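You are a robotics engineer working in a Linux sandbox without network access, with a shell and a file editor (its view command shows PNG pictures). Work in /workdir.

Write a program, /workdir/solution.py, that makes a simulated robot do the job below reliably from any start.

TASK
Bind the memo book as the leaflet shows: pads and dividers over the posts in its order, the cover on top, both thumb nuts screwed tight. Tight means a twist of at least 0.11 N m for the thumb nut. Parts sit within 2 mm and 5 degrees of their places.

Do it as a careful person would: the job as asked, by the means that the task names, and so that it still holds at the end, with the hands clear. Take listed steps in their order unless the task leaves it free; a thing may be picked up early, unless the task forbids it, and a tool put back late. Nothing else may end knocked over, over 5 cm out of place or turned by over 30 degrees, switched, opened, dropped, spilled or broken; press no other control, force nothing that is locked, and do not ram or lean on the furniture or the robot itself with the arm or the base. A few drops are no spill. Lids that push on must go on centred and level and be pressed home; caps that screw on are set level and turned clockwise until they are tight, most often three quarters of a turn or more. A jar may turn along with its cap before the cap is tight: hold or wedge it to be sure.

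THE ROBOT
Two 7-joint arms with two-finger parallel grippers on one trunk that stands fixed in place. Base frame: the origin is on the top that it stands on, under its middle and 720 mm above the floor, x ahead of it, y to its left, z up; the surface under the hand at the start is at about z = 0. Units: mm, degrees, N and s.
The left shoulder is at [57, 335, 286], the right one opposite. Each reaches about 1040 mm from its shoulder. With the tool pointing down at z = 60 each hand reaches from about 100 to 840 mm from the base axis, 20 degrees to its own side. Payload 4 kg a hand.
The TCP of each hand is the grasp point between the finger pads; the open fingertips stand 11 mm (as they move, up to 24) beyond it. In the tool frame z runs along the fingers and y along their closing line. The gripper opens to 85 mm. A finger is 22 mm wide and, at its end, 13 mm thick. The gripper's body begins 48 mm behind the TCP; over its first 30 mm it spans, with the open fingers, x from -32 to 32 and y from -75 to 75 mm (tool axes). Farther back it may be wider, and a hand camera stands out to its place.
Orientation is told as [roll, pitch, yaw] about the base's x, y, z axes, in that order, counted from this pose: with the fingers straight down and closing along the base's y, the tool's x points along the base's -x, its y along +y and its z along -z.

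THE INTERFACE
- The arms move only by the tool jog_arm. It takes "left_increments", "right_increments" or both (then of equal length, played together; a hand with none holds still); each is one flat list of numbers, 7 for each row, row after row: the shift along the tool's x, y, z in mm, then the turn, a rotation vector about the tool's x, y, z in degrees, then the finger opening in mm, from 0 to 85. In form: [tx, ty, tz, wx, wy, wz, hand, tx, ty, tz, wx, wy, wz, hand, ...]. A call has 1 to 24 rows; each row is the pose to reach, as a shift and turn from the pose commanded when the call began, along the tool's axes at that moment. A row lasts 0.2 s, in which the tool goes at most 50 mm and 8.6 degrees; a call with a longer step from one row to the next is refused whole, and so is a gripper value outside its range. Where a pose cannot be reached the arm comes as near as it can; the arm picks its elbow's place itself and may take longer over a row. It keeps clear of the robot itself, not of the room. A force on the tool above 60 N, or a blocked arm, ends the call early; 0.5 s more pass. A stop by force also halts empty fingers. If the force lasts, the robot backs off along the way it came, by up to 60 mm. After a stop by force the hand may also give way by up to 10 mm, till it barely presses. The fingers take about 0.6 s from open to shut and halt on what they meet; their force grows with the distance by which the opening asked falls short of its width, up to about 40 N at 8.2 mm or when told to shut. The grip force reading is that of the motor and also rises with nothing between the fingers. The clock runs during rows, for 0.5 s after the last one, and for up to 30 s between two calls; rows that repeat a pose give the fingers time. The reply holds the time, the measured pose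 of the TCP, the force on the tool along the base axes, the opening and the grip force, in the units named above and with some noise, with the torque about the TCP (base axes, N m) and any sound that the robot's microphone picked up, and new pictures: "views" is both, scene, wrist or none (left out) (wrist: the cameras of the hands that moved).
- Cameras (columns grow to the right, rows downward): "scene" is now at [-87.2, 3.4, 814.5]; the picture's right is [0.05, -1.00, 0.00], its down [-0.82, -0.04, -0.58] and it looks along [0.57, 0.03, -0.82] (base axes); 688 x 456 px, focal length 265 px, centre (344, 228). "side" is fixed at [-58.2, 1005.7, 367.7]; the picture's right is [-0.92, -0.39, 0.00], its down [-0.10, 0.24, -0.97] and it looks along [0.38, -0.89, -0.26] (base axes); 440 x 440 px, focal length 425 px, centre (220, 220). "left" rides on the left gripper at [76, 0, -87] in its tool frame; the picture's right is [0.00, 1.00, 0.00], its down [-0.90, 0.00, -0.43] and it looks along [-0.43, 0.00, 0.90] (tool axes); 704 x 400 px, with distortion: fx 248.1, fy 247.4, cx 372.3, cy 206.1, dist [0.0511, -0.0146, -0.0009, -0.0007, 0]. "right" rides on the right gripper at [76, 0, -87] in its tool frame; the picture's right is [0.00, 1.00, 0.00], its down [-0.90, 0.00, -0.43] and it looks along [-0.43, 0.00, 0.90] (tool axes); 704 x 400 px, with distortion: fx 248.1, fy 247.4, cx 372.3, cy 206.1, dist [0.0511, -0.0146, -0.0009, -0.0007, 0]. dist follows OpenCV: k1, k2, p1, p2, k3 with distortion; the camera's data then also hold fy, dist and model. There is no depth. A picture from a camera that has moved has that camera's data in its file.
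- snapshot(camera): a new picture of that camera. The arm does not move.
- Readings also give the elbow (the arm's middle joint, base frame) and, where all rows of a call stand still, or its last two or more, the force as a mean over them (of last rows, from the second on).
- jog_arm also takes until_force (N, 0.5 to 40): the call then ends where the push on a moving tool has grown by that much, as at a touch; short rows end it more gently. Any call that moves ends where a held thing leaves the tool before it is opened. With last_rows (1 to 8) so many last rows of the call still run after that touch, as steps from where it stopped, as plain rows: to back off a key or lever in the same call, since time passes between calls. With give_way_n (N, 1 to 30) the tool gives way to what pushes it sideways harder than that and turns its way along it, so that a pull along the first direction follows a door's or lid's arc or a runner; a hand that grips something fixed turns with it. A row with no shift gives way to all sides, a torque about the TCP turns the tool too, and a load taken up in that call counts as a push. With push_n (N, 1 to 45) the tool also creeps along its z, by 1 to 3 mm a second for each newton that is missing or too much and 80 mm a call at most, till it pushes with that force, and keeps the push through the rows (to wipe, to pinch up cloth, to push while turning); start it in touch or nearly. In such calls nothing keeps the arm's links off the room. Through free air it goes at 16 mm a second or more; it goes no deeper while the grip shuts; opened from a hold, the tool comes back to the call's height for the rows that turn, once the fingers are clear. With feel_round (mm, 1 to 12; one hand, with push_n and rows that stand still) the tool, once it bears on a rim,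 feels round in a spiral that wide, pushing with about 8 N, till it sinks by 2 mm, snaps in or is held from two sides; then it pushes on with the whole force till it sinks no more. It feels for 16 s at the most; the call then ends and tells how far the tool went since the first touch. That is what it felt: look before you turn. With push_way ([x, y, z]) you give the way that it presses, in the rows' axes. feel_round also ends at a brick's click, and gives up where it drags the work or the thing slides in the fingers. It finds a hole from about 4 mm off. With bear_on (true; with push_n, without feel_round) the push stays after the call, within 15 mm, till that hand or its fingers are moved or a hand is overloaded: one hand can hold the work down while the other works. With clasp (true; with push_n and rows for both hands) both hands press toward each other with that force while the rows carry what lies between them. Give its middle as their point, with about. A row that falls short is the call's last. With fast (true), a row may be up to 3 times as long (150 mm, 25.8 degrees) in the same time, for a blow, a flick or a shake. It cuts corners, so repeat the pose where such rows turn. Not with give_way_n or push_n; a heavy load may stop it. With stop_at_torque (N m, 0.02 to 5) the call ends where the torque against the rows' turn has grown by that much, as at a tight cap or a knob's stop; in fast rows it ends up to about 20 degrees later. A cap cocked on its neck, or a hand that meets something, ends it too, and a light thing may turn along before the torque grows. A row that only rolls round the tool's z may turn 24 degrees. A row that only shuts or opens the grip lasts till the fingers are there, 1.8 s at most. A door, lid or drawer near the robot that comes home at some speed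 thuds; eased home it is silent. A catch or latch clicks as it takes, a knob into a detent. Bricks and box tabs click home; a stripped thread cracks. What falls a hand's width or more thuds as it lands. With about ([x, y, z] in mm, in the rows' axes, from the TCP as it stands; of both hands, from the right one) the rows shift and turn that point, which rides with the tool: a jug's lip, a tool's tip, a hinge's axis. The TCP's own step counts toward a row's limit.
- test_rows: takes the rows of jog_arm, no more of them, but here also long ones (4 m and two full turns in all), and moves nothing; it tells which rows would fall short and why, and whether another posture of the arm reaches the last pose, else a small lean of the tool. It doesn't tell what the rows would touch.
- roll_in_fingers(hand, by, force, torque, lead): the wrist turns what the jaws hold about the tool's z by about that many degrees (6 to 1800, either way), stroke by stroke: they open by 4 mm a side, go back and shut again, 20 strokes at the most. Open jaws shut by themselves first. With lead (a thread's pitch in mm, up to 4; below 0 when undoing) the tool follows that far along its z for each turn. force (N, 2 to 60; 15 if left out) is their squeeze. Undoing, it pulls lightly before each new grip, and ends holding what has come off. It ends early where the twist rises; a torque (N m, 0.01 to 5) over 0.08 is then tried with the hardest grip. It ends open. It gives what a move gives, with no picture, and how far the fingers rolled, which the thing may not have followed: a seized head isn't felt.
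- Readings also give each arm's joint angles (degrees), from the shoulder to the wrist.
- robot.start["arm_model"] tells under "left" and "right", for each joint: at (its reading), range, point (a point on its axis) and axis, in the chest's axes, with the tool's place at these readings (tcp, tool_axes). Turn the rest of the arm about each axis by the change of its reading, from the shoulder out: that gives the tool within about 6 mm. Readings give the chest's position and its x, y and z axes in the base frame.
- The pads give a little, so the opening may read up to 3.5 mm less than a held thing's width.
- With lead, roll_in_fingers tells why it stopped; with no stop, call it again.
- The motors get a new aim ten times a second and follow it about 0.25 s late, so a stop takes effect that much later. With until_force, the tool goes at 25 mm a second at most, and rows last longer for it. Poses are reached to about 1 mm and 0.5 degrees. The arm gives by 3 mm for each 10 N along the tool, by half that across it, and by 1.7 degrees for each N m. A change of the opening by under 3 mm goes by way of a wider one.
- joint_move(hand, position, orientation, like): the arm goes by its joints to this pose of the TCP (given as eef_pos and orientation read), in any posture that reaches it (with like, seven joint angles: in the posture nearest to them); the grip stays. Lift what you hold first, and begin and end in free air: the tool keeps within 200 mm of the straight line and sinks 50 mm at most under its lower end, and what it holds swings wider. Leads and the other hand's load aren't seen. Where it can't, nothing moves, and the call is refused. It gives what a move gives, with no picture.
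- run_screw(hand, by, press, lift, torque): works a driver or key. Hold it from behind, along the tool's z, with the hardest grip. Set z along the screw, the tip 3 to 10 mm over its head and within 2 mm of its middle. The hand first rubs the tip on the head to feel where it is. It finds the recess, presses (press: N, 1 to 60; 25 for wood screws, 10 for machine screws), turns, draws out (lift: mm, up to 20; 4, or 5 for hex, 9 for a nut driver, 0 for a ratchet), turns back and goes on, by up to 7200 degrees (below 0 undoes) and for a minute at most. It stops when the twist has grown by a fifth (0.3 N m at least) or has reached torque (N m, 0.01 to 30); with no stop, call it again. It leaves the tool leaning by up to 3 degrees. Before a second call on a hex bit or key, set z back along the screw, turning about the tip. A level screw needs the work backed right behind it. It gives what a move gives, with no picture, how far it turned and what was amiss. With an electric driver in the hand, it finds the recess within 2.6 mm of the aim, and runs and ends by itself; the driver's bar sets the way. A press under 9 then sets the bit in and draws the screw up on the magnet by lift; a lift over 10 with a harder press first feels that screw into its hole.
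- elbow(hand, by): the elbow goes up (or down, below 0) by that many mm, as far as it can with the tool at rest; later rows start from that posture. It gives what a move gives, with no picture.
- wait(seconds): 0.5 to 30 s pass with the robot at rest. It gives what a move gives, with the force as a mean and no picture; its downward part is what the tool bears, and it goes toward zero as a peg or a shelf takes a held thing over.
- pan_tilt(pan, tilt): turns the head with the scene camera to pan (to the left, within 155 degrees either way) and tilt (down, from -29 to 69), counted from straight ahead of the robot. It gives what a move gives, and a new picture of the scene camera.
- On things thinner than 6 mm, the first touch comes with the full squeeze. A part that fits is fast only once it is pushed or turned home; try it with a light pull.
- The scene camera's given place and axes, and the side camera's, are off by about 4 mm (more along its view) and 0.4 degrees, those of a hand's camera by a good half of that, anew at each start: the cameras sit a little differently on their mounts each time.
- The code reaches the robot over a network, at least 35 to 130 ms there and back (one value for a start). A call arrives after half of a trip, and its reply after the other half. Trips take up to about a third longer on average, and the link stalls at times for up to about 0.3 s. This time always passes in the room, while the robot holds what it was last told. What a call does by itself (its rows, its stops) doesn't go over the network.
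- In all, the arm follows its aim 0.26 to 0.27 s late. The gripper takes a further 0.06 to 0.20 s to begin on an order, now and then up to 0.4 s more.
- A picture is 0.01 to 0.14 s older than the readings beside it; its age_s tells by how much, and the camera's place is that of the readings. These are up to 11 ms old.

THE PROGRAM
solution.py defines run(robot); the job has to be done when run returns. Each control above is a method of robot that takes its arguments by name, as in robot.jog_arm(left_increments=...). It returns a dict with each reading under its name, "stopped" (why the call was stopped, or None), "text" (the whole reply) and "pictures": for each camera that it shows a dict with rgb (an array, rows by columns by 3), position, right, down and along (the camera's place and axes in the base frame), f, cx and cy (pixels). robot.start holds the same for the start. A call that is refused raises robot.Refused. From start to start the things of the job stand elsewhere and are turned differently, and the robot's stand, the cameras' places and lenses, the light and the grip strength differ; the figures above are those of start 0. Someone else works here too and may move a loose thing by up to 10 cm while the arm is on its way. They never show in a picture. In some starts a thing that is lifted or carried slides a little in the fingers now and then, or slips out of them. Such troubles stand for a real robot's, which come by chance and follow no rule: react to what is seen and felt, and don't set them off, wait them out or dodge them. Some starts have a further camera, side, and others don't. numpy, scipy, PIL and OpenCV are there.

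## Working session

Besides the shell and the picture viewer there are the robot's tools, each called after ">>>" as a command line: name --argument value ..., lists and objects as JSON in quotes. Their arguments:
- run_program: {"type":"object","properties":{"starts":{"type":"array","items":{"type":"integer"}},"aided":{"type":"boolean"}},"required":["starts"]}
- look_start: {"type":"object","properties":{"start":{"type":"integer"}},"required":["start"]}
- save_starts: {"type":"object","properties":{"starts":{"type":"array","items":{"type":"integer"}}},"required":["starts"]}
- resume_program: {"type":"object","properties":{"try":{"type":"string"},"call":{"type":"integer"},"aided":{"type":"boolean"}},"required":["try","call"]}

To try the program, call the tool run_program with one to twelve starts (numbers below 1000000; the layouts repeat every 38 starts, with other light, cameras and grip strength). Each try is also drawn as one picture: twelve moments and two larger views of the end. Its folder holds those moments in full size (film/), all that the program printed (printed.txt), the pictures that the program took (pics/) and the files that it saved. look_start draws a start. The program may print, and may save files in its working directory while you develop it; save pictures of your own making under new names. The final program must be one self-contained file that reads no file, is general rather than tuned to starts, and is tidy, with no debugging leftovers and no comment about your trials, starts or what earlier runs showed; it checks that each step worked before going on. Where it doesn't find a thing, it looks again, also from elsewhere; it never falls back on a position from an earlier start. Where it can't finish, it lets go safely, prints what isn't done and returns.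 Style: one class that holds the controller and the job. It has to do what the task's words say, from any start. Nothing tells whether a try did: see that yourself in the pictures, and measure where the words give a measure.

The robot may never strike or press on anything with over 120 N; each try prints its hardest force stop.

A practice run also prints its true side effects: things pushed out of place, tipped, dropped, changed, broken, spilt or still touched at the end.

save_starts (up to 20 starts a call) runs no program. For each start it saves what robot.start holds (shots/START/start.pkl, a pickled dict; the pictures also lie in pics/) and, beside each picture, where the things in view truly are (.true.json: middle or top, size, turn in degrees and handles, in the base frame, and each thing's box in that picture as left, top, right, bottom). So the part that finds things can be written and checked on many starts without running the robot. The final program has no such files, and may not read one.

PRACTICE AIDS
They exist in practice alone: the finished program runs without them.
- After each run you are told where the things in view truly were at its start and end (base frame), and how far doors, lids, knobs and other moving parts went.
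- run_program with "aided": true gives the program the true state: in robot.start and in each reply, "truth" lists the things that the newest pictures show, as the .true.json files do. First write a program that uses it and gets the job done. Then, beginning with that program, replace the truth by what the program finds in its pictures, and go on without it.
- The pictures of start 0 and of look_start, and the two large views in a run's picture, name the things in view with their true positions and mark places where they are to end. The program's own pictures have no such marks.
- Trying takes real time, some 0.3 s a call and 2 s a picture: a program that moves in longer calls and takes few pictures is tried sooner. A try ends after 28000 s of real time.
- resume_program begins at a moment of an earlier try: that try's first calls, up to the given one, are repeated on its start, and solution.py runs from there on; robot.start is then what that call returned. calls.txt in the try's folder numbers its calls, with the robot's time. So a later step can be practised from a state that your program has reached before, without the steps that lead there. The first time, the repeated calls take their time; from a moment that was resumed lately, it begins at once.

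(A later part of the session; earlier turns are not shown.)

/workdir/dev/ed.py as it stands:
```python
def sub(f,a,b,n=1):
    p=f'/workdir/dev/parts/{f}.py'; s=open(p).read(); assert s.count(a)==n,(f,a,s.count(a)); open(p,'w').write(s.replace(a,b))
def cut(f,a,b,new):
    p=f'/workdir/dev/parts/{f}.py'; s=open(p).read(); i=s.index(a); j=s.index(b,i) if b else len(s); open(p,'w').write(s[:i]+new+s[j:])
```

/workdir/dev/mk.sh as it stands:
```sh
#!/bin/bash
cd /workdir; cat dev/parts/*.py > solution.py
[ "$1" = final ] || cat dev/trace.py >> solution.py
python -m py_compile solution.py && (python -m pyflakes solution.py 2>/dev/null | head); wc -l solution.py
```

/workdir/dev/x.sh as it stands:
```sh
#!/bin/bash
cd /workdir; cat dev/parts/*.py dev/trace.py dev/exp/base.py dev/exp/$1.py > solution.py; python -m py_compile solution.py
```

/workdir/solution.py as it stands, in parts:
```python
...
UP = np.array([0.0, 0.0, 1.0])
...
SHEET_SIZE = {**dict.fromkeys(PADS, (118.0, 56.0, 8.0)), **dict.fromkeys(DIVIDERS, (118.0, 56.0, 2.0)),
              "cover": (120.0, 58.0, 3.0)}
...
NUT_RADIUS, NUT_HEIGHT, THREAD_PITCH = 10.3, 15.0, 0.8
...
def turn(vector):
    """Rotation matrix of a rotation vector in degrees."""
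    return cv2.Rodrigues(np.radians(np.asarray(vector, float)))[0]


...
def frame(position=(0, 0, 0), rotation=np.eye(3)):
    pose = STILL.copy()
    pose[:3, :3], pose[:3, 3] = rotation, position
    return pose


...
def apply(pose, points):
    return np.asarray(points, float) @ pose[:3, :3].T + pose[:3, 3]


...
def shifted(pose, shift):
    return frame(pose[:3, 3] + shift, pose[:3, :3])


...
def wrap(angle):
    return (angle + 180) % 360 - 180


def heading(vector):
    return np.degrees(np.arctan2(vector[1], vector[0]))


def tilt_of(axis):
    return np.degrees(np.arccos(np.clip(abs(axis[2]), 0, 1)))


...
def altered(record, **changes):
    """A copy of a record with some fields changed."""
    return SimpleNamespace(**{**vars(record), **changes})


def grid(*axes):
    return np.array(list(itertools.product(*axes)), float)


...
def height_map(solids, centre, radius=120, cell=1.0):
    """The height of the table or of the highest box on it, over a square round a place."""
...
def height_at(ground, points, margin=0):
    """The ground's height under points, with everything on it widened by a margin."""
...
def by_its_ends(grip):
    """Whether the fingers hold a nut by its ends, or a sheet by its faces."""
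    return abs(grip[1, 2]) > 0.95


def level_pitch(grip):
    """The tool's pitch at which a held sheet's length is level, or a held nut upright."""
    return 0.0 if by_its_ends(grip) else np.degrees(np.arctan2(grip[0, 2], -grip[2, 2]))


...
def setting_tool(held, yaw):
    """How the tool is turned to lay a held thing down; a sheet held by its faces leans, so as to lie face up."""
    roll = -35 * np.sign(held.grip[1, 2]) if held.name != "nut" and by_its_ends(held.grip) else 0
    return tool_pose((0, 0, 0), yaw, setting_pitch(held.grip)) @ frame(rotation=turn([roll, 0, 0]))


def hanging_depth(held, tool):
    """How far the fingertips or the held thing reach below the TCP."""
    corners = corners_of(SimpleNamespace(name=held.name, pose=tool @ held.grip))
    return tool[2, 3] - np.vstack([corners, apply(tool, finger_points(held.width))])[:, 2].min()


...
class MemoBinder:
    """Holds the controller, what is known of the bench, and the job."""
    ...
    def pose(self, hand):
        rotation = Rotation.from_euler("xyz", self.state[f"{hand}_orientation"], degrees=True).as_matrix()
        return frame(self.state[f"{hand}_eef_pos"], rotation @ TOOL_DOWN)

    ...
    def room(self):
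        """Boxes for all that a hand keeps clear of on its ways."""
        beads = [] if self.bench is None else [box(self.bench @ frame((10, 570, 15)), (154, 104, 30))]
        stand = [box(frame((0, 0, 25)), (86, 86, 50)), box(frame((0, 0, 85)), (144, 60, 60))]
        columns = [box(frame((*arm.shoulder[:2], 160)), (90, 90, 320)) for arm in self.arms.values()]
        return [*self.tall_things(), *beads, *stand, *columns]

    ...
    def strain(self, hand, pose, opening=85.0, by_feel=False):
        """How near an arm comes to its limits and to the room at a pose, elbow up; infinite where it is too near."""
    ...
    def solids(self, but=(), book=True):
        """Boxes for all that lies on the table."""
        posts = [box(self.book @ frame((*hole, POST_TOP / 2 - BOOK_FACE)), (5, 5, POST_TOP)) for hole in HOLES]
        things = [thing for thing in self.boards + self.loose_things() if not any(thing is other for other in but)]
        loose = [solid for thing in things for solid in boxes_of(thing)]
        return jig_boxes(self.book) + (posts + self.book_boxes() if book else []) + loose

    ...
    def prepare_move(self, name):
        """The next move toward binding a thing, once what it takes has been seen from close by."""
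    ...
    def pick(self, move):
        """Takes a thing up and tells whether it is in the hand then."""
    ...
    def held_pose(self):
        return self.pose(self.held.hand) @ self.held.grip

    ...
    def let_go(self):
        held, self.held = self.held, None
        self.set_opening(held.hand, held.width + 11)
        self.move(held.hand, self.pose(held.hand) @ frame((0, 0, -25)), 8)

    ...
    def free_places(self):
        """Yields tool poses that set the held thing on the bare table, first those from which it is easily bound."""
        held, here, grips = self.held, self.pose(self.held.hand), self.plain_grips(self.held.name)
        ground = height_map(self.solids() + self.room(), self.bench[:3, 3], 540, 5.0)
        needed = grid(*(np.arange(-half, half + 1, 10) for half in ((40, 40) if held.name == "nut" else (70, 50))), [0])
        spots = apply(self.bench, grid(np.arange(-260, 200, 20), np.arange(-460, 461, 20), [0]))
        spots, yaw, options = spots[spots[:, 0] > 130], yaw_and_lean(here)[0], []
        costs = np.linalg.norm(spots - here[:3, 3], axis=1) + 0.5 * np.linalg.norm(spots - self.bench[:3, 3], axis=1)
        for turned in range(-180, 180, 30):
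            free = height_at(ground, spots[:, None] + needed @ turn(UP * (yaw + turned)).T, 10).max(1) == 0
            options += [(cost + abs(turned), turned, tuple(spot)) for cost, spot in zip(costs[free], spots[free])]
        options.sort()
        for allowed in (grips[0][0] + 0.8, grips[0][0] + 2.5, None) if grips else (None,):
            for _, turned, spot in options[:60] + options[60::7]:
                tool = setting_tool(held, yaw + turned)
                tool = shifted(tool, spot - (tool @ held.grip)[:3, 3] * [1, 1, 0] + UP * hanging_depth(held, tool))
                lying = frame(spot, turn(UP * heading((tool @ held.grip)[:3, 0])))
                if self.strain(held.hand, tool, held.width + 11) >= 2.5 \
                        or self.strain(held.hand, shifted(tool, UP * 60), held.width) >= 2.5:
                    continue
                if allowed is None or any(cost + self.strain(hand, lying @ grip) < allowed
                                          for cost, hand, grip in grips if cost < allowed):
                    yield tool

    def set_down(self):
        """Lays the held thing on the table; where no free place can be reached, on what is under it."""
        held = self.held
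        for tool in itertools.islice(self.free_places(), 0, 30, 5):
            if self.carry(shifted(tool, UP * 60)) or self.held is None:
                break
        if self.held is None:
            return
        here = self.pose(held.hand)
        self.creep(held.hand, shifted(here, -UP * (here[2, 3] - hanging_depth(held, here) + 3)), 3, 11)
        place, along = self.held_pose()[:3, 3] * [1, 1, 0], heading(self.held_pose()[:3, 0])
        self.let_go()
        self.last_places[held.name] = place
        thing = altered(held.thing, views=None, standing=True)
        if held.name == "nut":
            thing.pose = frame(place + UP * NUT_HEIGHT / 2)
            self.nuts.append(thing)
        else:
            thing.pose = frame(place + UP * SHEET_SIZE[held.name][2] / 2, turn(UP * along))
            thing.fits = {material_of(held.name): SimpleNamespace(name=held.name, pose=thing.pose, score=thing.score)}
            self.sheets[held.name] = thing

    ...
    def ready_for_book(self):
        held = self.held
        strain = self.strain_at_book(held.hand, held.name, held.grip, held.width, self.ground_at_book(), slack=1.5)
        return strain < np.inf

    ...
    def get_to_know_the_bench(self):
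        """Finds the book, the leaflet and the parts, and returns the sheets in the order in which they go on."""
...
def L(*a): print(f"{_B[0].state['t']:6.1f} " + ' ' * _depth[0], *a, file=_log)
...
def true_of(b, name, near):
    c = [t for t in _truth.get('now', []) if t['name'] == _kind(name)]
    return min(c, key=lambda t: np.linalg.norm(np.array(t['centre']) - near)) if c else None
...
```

```bash
cd /workdir; python - <<'E'
exec(open('/workdir/dev/ed.py').read())
sub('o_pick','''        for turned in range(-180, 180, 30):
            free = height_at(ground, spots[:, None] + needed @ turn(UP * (yaw + turned)).T, 10).max(1) == 0
            options += [(cost + abs(turned), turned, tuple(spot)) for cost, spot in zip(costs[free], spots[free])]
''','''        cap_to_arm = heading(self.arms[held.hand].shoulder - here[:3, 3]) - heading(self.held_pose()[:3, 2])
        for turned in range(-180, 180, 30):
            free = height_at(ground, spots[:, None] + needed @ turn(UP * (yaw + turned)).T, 10).max(1) == 0
            dearer = 3 * abs(wrap(turned - cap_to_arm)) if stays_lying(held) else abs(turned)
            options += [(cost + dearer, turned, tuple(spot)) for cost, spot in zip(costs[free], spots[free])]
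''',1)
sub('o_pick','''        place, along = self.held_pose()[:3, 3] * [1, 1, 0], heading(self.held_pose()[:3, 0])
        self.let_go()
        self.last_places[held.name] = place
        thing = altered(held.thing, views=None, standing=True)
        if held.name == "nut":
            thing.pose = frame(place + UP * NUT_HEIGHT / 2)
            self.nuts.append(thing)
        else:
            thing.pose = frame(place + UP * SHEET_SIZE[held.name][2] / 2, turn(UP * along))
''','''        place, axes = self.held_pose()[:3, 3] * [1, 1, 0], self.held_pose()[:3, :3]
        self.let_go()
        self.last_places[held.name] = place
        thing = altered(held.thing, views=None, standing=not stays_lying(held))
        if held.name == "nut":
            thing.pose = frame(place + UP * NUT_HEIGHT / 2) if thing.standing else frame(place + UP * NUT_RADIUS, axes)
            self.nuts.append(thing)
        else:
            thing.pose = frame(place + UP * SHEET_SIZE[held.name][2] / 2, turn(UP * heading(axes[:, 0])))
''',1)
sub('g_grasp','''def level_pitch(grip):''','''def stays_lying(held):
    """A nut held by its ends cannot be stood up; it is easiest to take anew if its cap points to the arm."""
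    return held.name == "nut" and by_its_ends(held.grip)


def level_pitch(grip):''',1)
E
cat > dev/exp/nutlie.py <<'E'
_mode = [None]; _ng = nut_grasps; _sp = setting_pitch; _fp = MemoBinder.free_places
def nut_grasps(nut, ground):
    g = _ng(nut, ground)
    if _mode[0] == 'lay': return [x for x in g if tilt_of(-x.tool[:3, 2]) > 26 and tilt_of(-x.tool[:3, 2]) < 154] or g
    if _mode[0] == 'ends' and not nut.standing: return [x for x in g if x.width < 16] or g
    return g
def setting_pitch(grip):
    return _sp(grip) if _mode[0] != 'lay' else 55.0 if level_pitch(grip) < -10 else 300.0
def _fp2(self):
    if _mode[0] != 'lay':
        yield from _fp(self); return
    held, rng = self.held, _rng[0]
    ground = height_map(self.solids() + self.room(), self.bench[:3, 3], 540, 5.0)
    for _ in range(3000):
        spot = apply(self.bench, [rng.uniform(-160, 130), rng.uniform(-220, 220), 0])
        if height_at(ground, spot + grid(np.arange(-30, 31, 10), np.arange(-30, 31, 10), [0]), 10).max() > 0: continue
        tool = setting_tool(held, rng.uniform(-180, 180))
        tool = shifted(tool, spot - (tool @ held.grip)[:3, 3] * [1, 1, 0] + UP * hanging_depth(held, tool))
        if self.strain(held.hand, tool, held.width + 11) < 2.5 and self.strain(held.hand, shifted(tool, UP * 60), held.width) < 2.5:
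            yield tool
MemoBinder.free_places = _fp2
_rng = [None]
def experiment(b):
    _rng[0] = np.random.default_rng(int(abs(sum(b.state['left_eef_pos']) * 10)))
    b.get_to_know_the_bench()
    b.nuts = b.nuts[:1]; b.started = [1]
    _wanted = b.wanted; _fn = find_nuts; other = [None]
    def near_last(name):
        if name != 'nut' or 'nut' not in b.last_places: return _wanted(name)
        return min(b.nuts, key=lambda n: np.linalg.norm((n.pose[:3, 3] - b.last_places['nut'])[:2]), default=None)
    b.wanted = near_last; b.started = []
    for trial in range(4):
        _mode[0] = 'lay'
        for _ in range(3):
            if b.pick(b.prepare_move('nut')): break
        b.set_down()
        L('LAID', true_of(b, 'nut', b.last_places['nut']))
        _mode[0] = 'ends' if trial % 2 == 0 else None
        for n in range(8):
            move = b.prepare_move('nut')
            if b.pick(move):
                _mode[0] = None
                t = true_of(b, 'nut', b.held_pose()[:3, 3])
                L('GOT', n, 'ends' if by_its_ends(b.held.grip) else f'p{level_pitch(b.held.grip):.0f}', t and t['tilt'])
                ready = b.ready_for_book()
                b.set_down()
                if ready: break
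        print('trial', trial, 'moves', n + 1, 'ready', ready, 'true tilt', t and t['tilt'])
E
python dev/wrap.py; dev/mk.sh final; python dev/lint.py | grep -v shadows; grep -n "def tilt_of" -A4 solution.py; dev/x.sh nutlie
```

```text
2331 solution.py
unused def __init__
unused consts []
unused local robot_agrees {None}
104:def tilt_of(axis):
105-    return np.degrees(np.arccos(np.clip(abs(axis[2]), 0, 1)))
106-
107-
108-def tool_pose(position, yaw, pitch=0.0):
```

>>> run_program --starts '[312,283,292,84]' --aided true

```text
start 312: the program ran to its end; ended at 889 s after 437 calls; force stops 0; side effects: none; picture: runs/036_start312/film.png
truly, at the start (base frame, mm): punched note pad middle [417.0, 235.0, 7.0], turned -1.0 degrees; tab divider middle [254.0, 158.0, 19.0], turned -99.0 degrees; punched note pad middle [288.0, -413.0, 19.0], turned -105.0 degrees; tab divider middle [379.0, -447.0, 19.0], turned -89.0 degrees; punched note pad middle [113.0, 124.0, 17.0], turned -114.0 degrees; tab divider middle [205.0, -450.0, 19.0], turned -89.0 degrees; punched note pad middle [473.0, -507.0, 19.0], turned 60.0 degrees; front cover middle [492.0, 175.0, 12.0], turned -138.0 degrees; thumb nut middle [338.0, 39.0, 8.0], turned -169.0 degrees; thumb nut middle [237.0, -242.0, 8.0], turned -143.0 degrees; page rest middle [335.0, -441.0, 9.0], turned -89.0 degrees; leaflet middle [607.0, -120.0, 118.0], turned -90.0 degrees; page rest middle [298.0, 157.0, 9.0], turned -99.0 degrees; nut board middle [400.0, -120.0, 8.0], turned -90.0 degrees; back cover middle [290.0, -120.0, 31.0], turned -90.0 degrees
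truly, at the end (base frame, mm): punched note pad middle [417.0, 235.0, 7.0], turned -1.0 degrees; tab divider middle [254.0, 158.0, 19.0], turned -99.0 degrees; punched note pad middle [288.0, -413.0, 19.0], turned -105.0 degrees; tab divider middle [379.0, -447.0, 19.0], turned -89.0 degrees; punched note pad middle [113.0, 124.0, 17.0], turned -114.0 degrees; tab divider middle [205.0, -450.0, 19.0], turned -89.0 degrees; punched note pad middle [473.0, -507.0, 19.0], turned 60.0 degrees; front cover middle [492.0, 175.0, 12.0], turned -138.0 degrees; thumb nut middle [311.0, 21.0, 8.0], turned 42.0 degrees; thumb nut middle [347.0, -240.0, 8.0], turned -164.0 degrees; page rest middle [298.0, 157.0, 9.0], turned -99.0 degrees; back cover middle [290.0, -120.0, 31.0], turned -90.0 degrees; nut board middle [400.0, -120.0, 8.0], turned -90.0 degrees; page rest middle [335.0, -441.0, 9.0], turned -89.0 degrees; leaflet middle [607.0, -120.0, 118.0], turned -90.0 degrees; pen end knob middle [300.0, 425.0, 19.0], turned -90.0 degrees
trial 0 moves 6 ready True true tilt 0
trial 1 moves 1 ready True true tilt 0
trial 2 moves 3 ready True true tilt 0
trial 3 moves 2 ready True true tilt 0

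start 283: the program ran to its end; ended at 760 s after 360 calls; force stops 0; side effects: none; picture: runs/036_start283/film.png
truly, at the start (base frame, mm): punched note pad middle [313.0, 7.0, 24.0], turned -162.0 degrees; tab divider middle [269.0, 2.0, 19.0], turned -70.0 degrees; punched note pad middle [113.0, -650.0, 23.0], turned 39.0 degrees; tab divider middle [319.0, -638.0, 19.0], turned -85.0 degrees; punched note pad middle [167.0, -208.0, 4.0], turned 22.0 degrees; tab divider middle [146.0, -654.0, 19.0], turned -85.0 degrees; punched note pad middle [371.0, -695.0, 21.0], turned 61.0 degrees; front cover middle [404.0, -221.0, 8.0], turned -133.0 degrees; thumb nut middle [346.0, -422.0, 8.0], turned -82.0 degrees; thumb nut middle [192.0, -311.0, 8.0], turned -4.0 degrees; page rest middle [307.0, 24.0, 9.0], turned -70.0 degrees; nut board middle [407.0, -313.0, 8.0], turned -89.0 degrees; pen end knob middle [300.0, 225.0, 19.0], turned -90.0 degrees; page rest middle [275.0, -636.0, 9.0], turned -85.0 degrees; back cover middle [290.0, -320.0, 31.0], turned -90.0 degrees; beehive bead middle [250.0, 225.0, 22.0], turned -90.0 degrees
truly, at the end (base frame, mm): punched note pad middle [313.0, 7.0, 24.0], turned -162.0 degrees; tab divider middle [269.0, 2.0, 19.0], turned -70.0 degrees; punched note pad middle [113.0, -650.0, 23.0], turned 39.0 degrees; tab divider middle [319.0, -638.0, 19.0], turned -85.0 degrees; punched note pad middle [167.0, -208.0, 4.0], turned 22.0 degrees; tab divider middle [146.0, -654.0, 19.0], turned -85.0 degrees; punched note pad middle [371.0, -695.0, 21.0], turned 61.0 degrees; front cover middle [404.0, -145.0, 2.0], turned -131.0 degrees; thumb nut middle [290.0, -120.0, 8.0], turned 104.0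 degrees; thumb nut middle [370.0, -340.0, 8.0], turned -135.0 degrees; page rest middle [307.0, 24.0, 9.0], turned -70.0 degrees; back cover middle [290.0, -320.0, 35.0], turned -91.0 degrees; nut board middle [408.0, -313.0, 8.0], turned -89.0 degrees; round bead middle [350.0, 275.0, 19.0], turned -90.0 degrees; spacer bead middle [300.0, 275.0, 16.0], turned -90.0 degrees; pen end knob middle [300.0, 225.0, 19.0], turned -90.0 degrees
trial 0 moves 3 ready True true tilt 0
trial 1 moves 1 ready True true tilt 0
trial 2 moves 8 ready True true tilt 0
trial 3 moves 2 ready True true tilt 0

start 292: the program ran to its end; ended at 985 s after 458 calls; force stops 0; side effects: none; picture: runs/036_start292/film.png
truly, at the start (base frame, mm): punched note pad middle [290.0, 85.0, 16.0], turned 143.0 degrees; tab divider middle [216.0, -20.0, 19.0], turned -82.0 degrees; punched note pad middle [387.0, -627.0, 21.0], turned 26.0 degrees; tab divider middle [413.0, -554.0, 19.0], turned -76.0 degrees; punched note pad middle [70.0, -128.0, 4.0], turned -21.0 degrees; tab divider middle [244.0, -595.0, 19.0], turned -76.0 degrees; punched note pad middle [377.0, -475.0, 19.0], turned -136.0 degrees; front cover middle [388.0, 63.0, 20.0], turned -70.0 degrees; thumb nut middle [200.0, -366.0, 8.0], turned -6.0 degrees; thumb nut middle [303.0, -336.0, 8.0], turned -172.0 degrees; leaflet middle [597.0, -209.0, 118.0], turned -92.0 degrees; page rest middle [369.0, -558.0, 9.0], turned -76.0 degrees; nut board middle [400.0, -220.0, 8.0], turned -90.0 degrees; page rest middle [258.0, -7.0, 9.0], turned -82.0 degrees; back cover middle [290.0, -220.0, 31.0], turned -90.0 degrees
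truly, at the end (base frame, mm): punched note pad middle [290.0, 85.0, 16.0], turned 143.0 degrees; tab divider middle [216.0, -20.0, 19.0], turned -82.0 degrees; punched note pad middle [387.0, -627.0, 21.0], turned 26.0 degrees; tab divider middle [413.0, -554.0, 19.0], turned -76.0 degrees; punched note pad middle [70.0, -128.0, 4.0], turned -21.0 degrees; tab divider middle [244.0, -595.0, 19.0], turned -76.0 degrees; punched note pad middle [377.0, -475.0, 19.0], turned -136.0 degrees; front cover middle [388.0, 63.0, 20.0], turned -70.0 degrees; thumb nut middle [170.0, -276.0, 11.0], turned -163.0 degrees; thumb nut middle [350.0, -340.0, 8.0], turned 96.0 degrees; nut board middle [400.0, -220.0, 8.0], turned -90.0 degrees; back cover middle [290.0, -220.0, 31.0], turned -90.0 degrees; page rest middle [369.0, -558.0, 9.0], turned -76.0 degrees; bead board middle [300.0, 350.0, 10.0], turned -90.0 degrees; beehive bead middle [250.0, 325.0, 22.0], turned -90.0 degrees; leaflet middle [597.0, -209.0, 118.0], turned -92.0 degrees
solution.py:2354: RuntimeWarning: invalid value encountered in arcsin
  if hasattr(x, 'bite'): return f"grasp[{x.hand[0]}{_t(x.tool)} c{x.cost:.1f} u{inverse(x.grip)[0,3]:.0f} p{level_pitch(x.grip):.0f} r{np.degrees(np.arcsin(x.grip[1,2])):.0f} o{x.opening:.0f} b{x.bite:.1f}]"
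trial 0 moves 3 ready True true tilt 0
trial 1 moves 4 ready True true tilt 1
trial 2 moves 8 ready True true tilt 1
trial 3 moves 2 ready True true tilt 1

start 84: the program ran to its end; ended at 882 s after 443 calls; force stops 0; side effects: none; picture: runs/036_start84/film.png
truly, at the start (base frame, mm): punched note pad middle [417.0, 235.0, 7.0], turned -1.0 degrees; tab divider middle [254.0, 158.0, 19.0], turned -99.0 degrees; punched note pad middle [288.0, -413.0, 19.0], turned -105.0 degrees; tab divider middle [379.0, -447.0, 19.0], turned -89.0 degrees; punched note pad middle [113.0, 124.0, 17.0], turned -114.0 degrees; tab divider middle [205.0, -450.0, 19.0], turned -89.0 degrees; punched note pad middle [473.0, -507.0, 19.0], turned 60.0 degrees; front cover middle [492.0, 175.0, 12.0], turned -138.0 degrees; thumb nut middle [338.0, 39.0, 8.0], turned -169.0 degrees; thumb nut middle [237.0, -242.0, 8.0], turned -143.0 degrees; leaflet middle [607.0, -120.0, 118.0], turned -90.0 degrees; page rest middle [335.0, -441.0, 9.0], turned -89.0 degrees; nut board middle [400.0, -120.0, 8.0], turned -90.0 degrees; page rest middle [298.0, 157.0, 9.0], turned -99.0 degrees; back cover middle [290.0, -120.0, 31.0], turned -90.0 degrees
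truly, at the end (base frame, mm): punched note pad middle [417.0, 235.0, 7.0], turned -1.0 degrees; tab divider middle [254.0, 158.0, 19.0], turned -99.0 degrees; punched note pad middle [288.0, -413.0, 19.0], turned -105.0 degrees; tab divider middle [379.0, -447.0, 19.0], turned -89.0 degrees; punched note pad middle [113.0, 124.0, 17.0], turned -114.0 degrees; tab divider middle [205.0, -450.0, 19.0], turned -89.0 degrees; punched note pad middle [473.0, -507.0, 19.0], turned 60.0 degrees; front cover middle [492.0, 175.0, 12.0], turned -138.0 degrees; thumb nut middle [309.0, 20.0, 8.0], turned -116.0 degrees; thumb nut middle [154.0, -134.0, 8.0], turned 162.0 degrees; page rest middle [298.0, 157.0, 9.0], turned -99.0 degrees; back cover middle [291.0, -119.0, 31.0], turned -90.0 degrees; nut board middle [400.0, -120.0, 8.0], turned -90.0 degrees; page rest middle [335.0, -441.0, 9.0], turned -89.0 degrees; leaflet middle [607.0, -120.0, 118.0], turned -90.0 degrees; pen end knob middle [300.0, 425.0, 19.0], turned -90.0 degrees
trial 0 moves 4 ready True true tilt 0
trial 1 moves 2 ready True true tilt 0
trial 2 moves 4 ready True true tilt 0
trial 3 moves 3 ready True true tilt 0
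```

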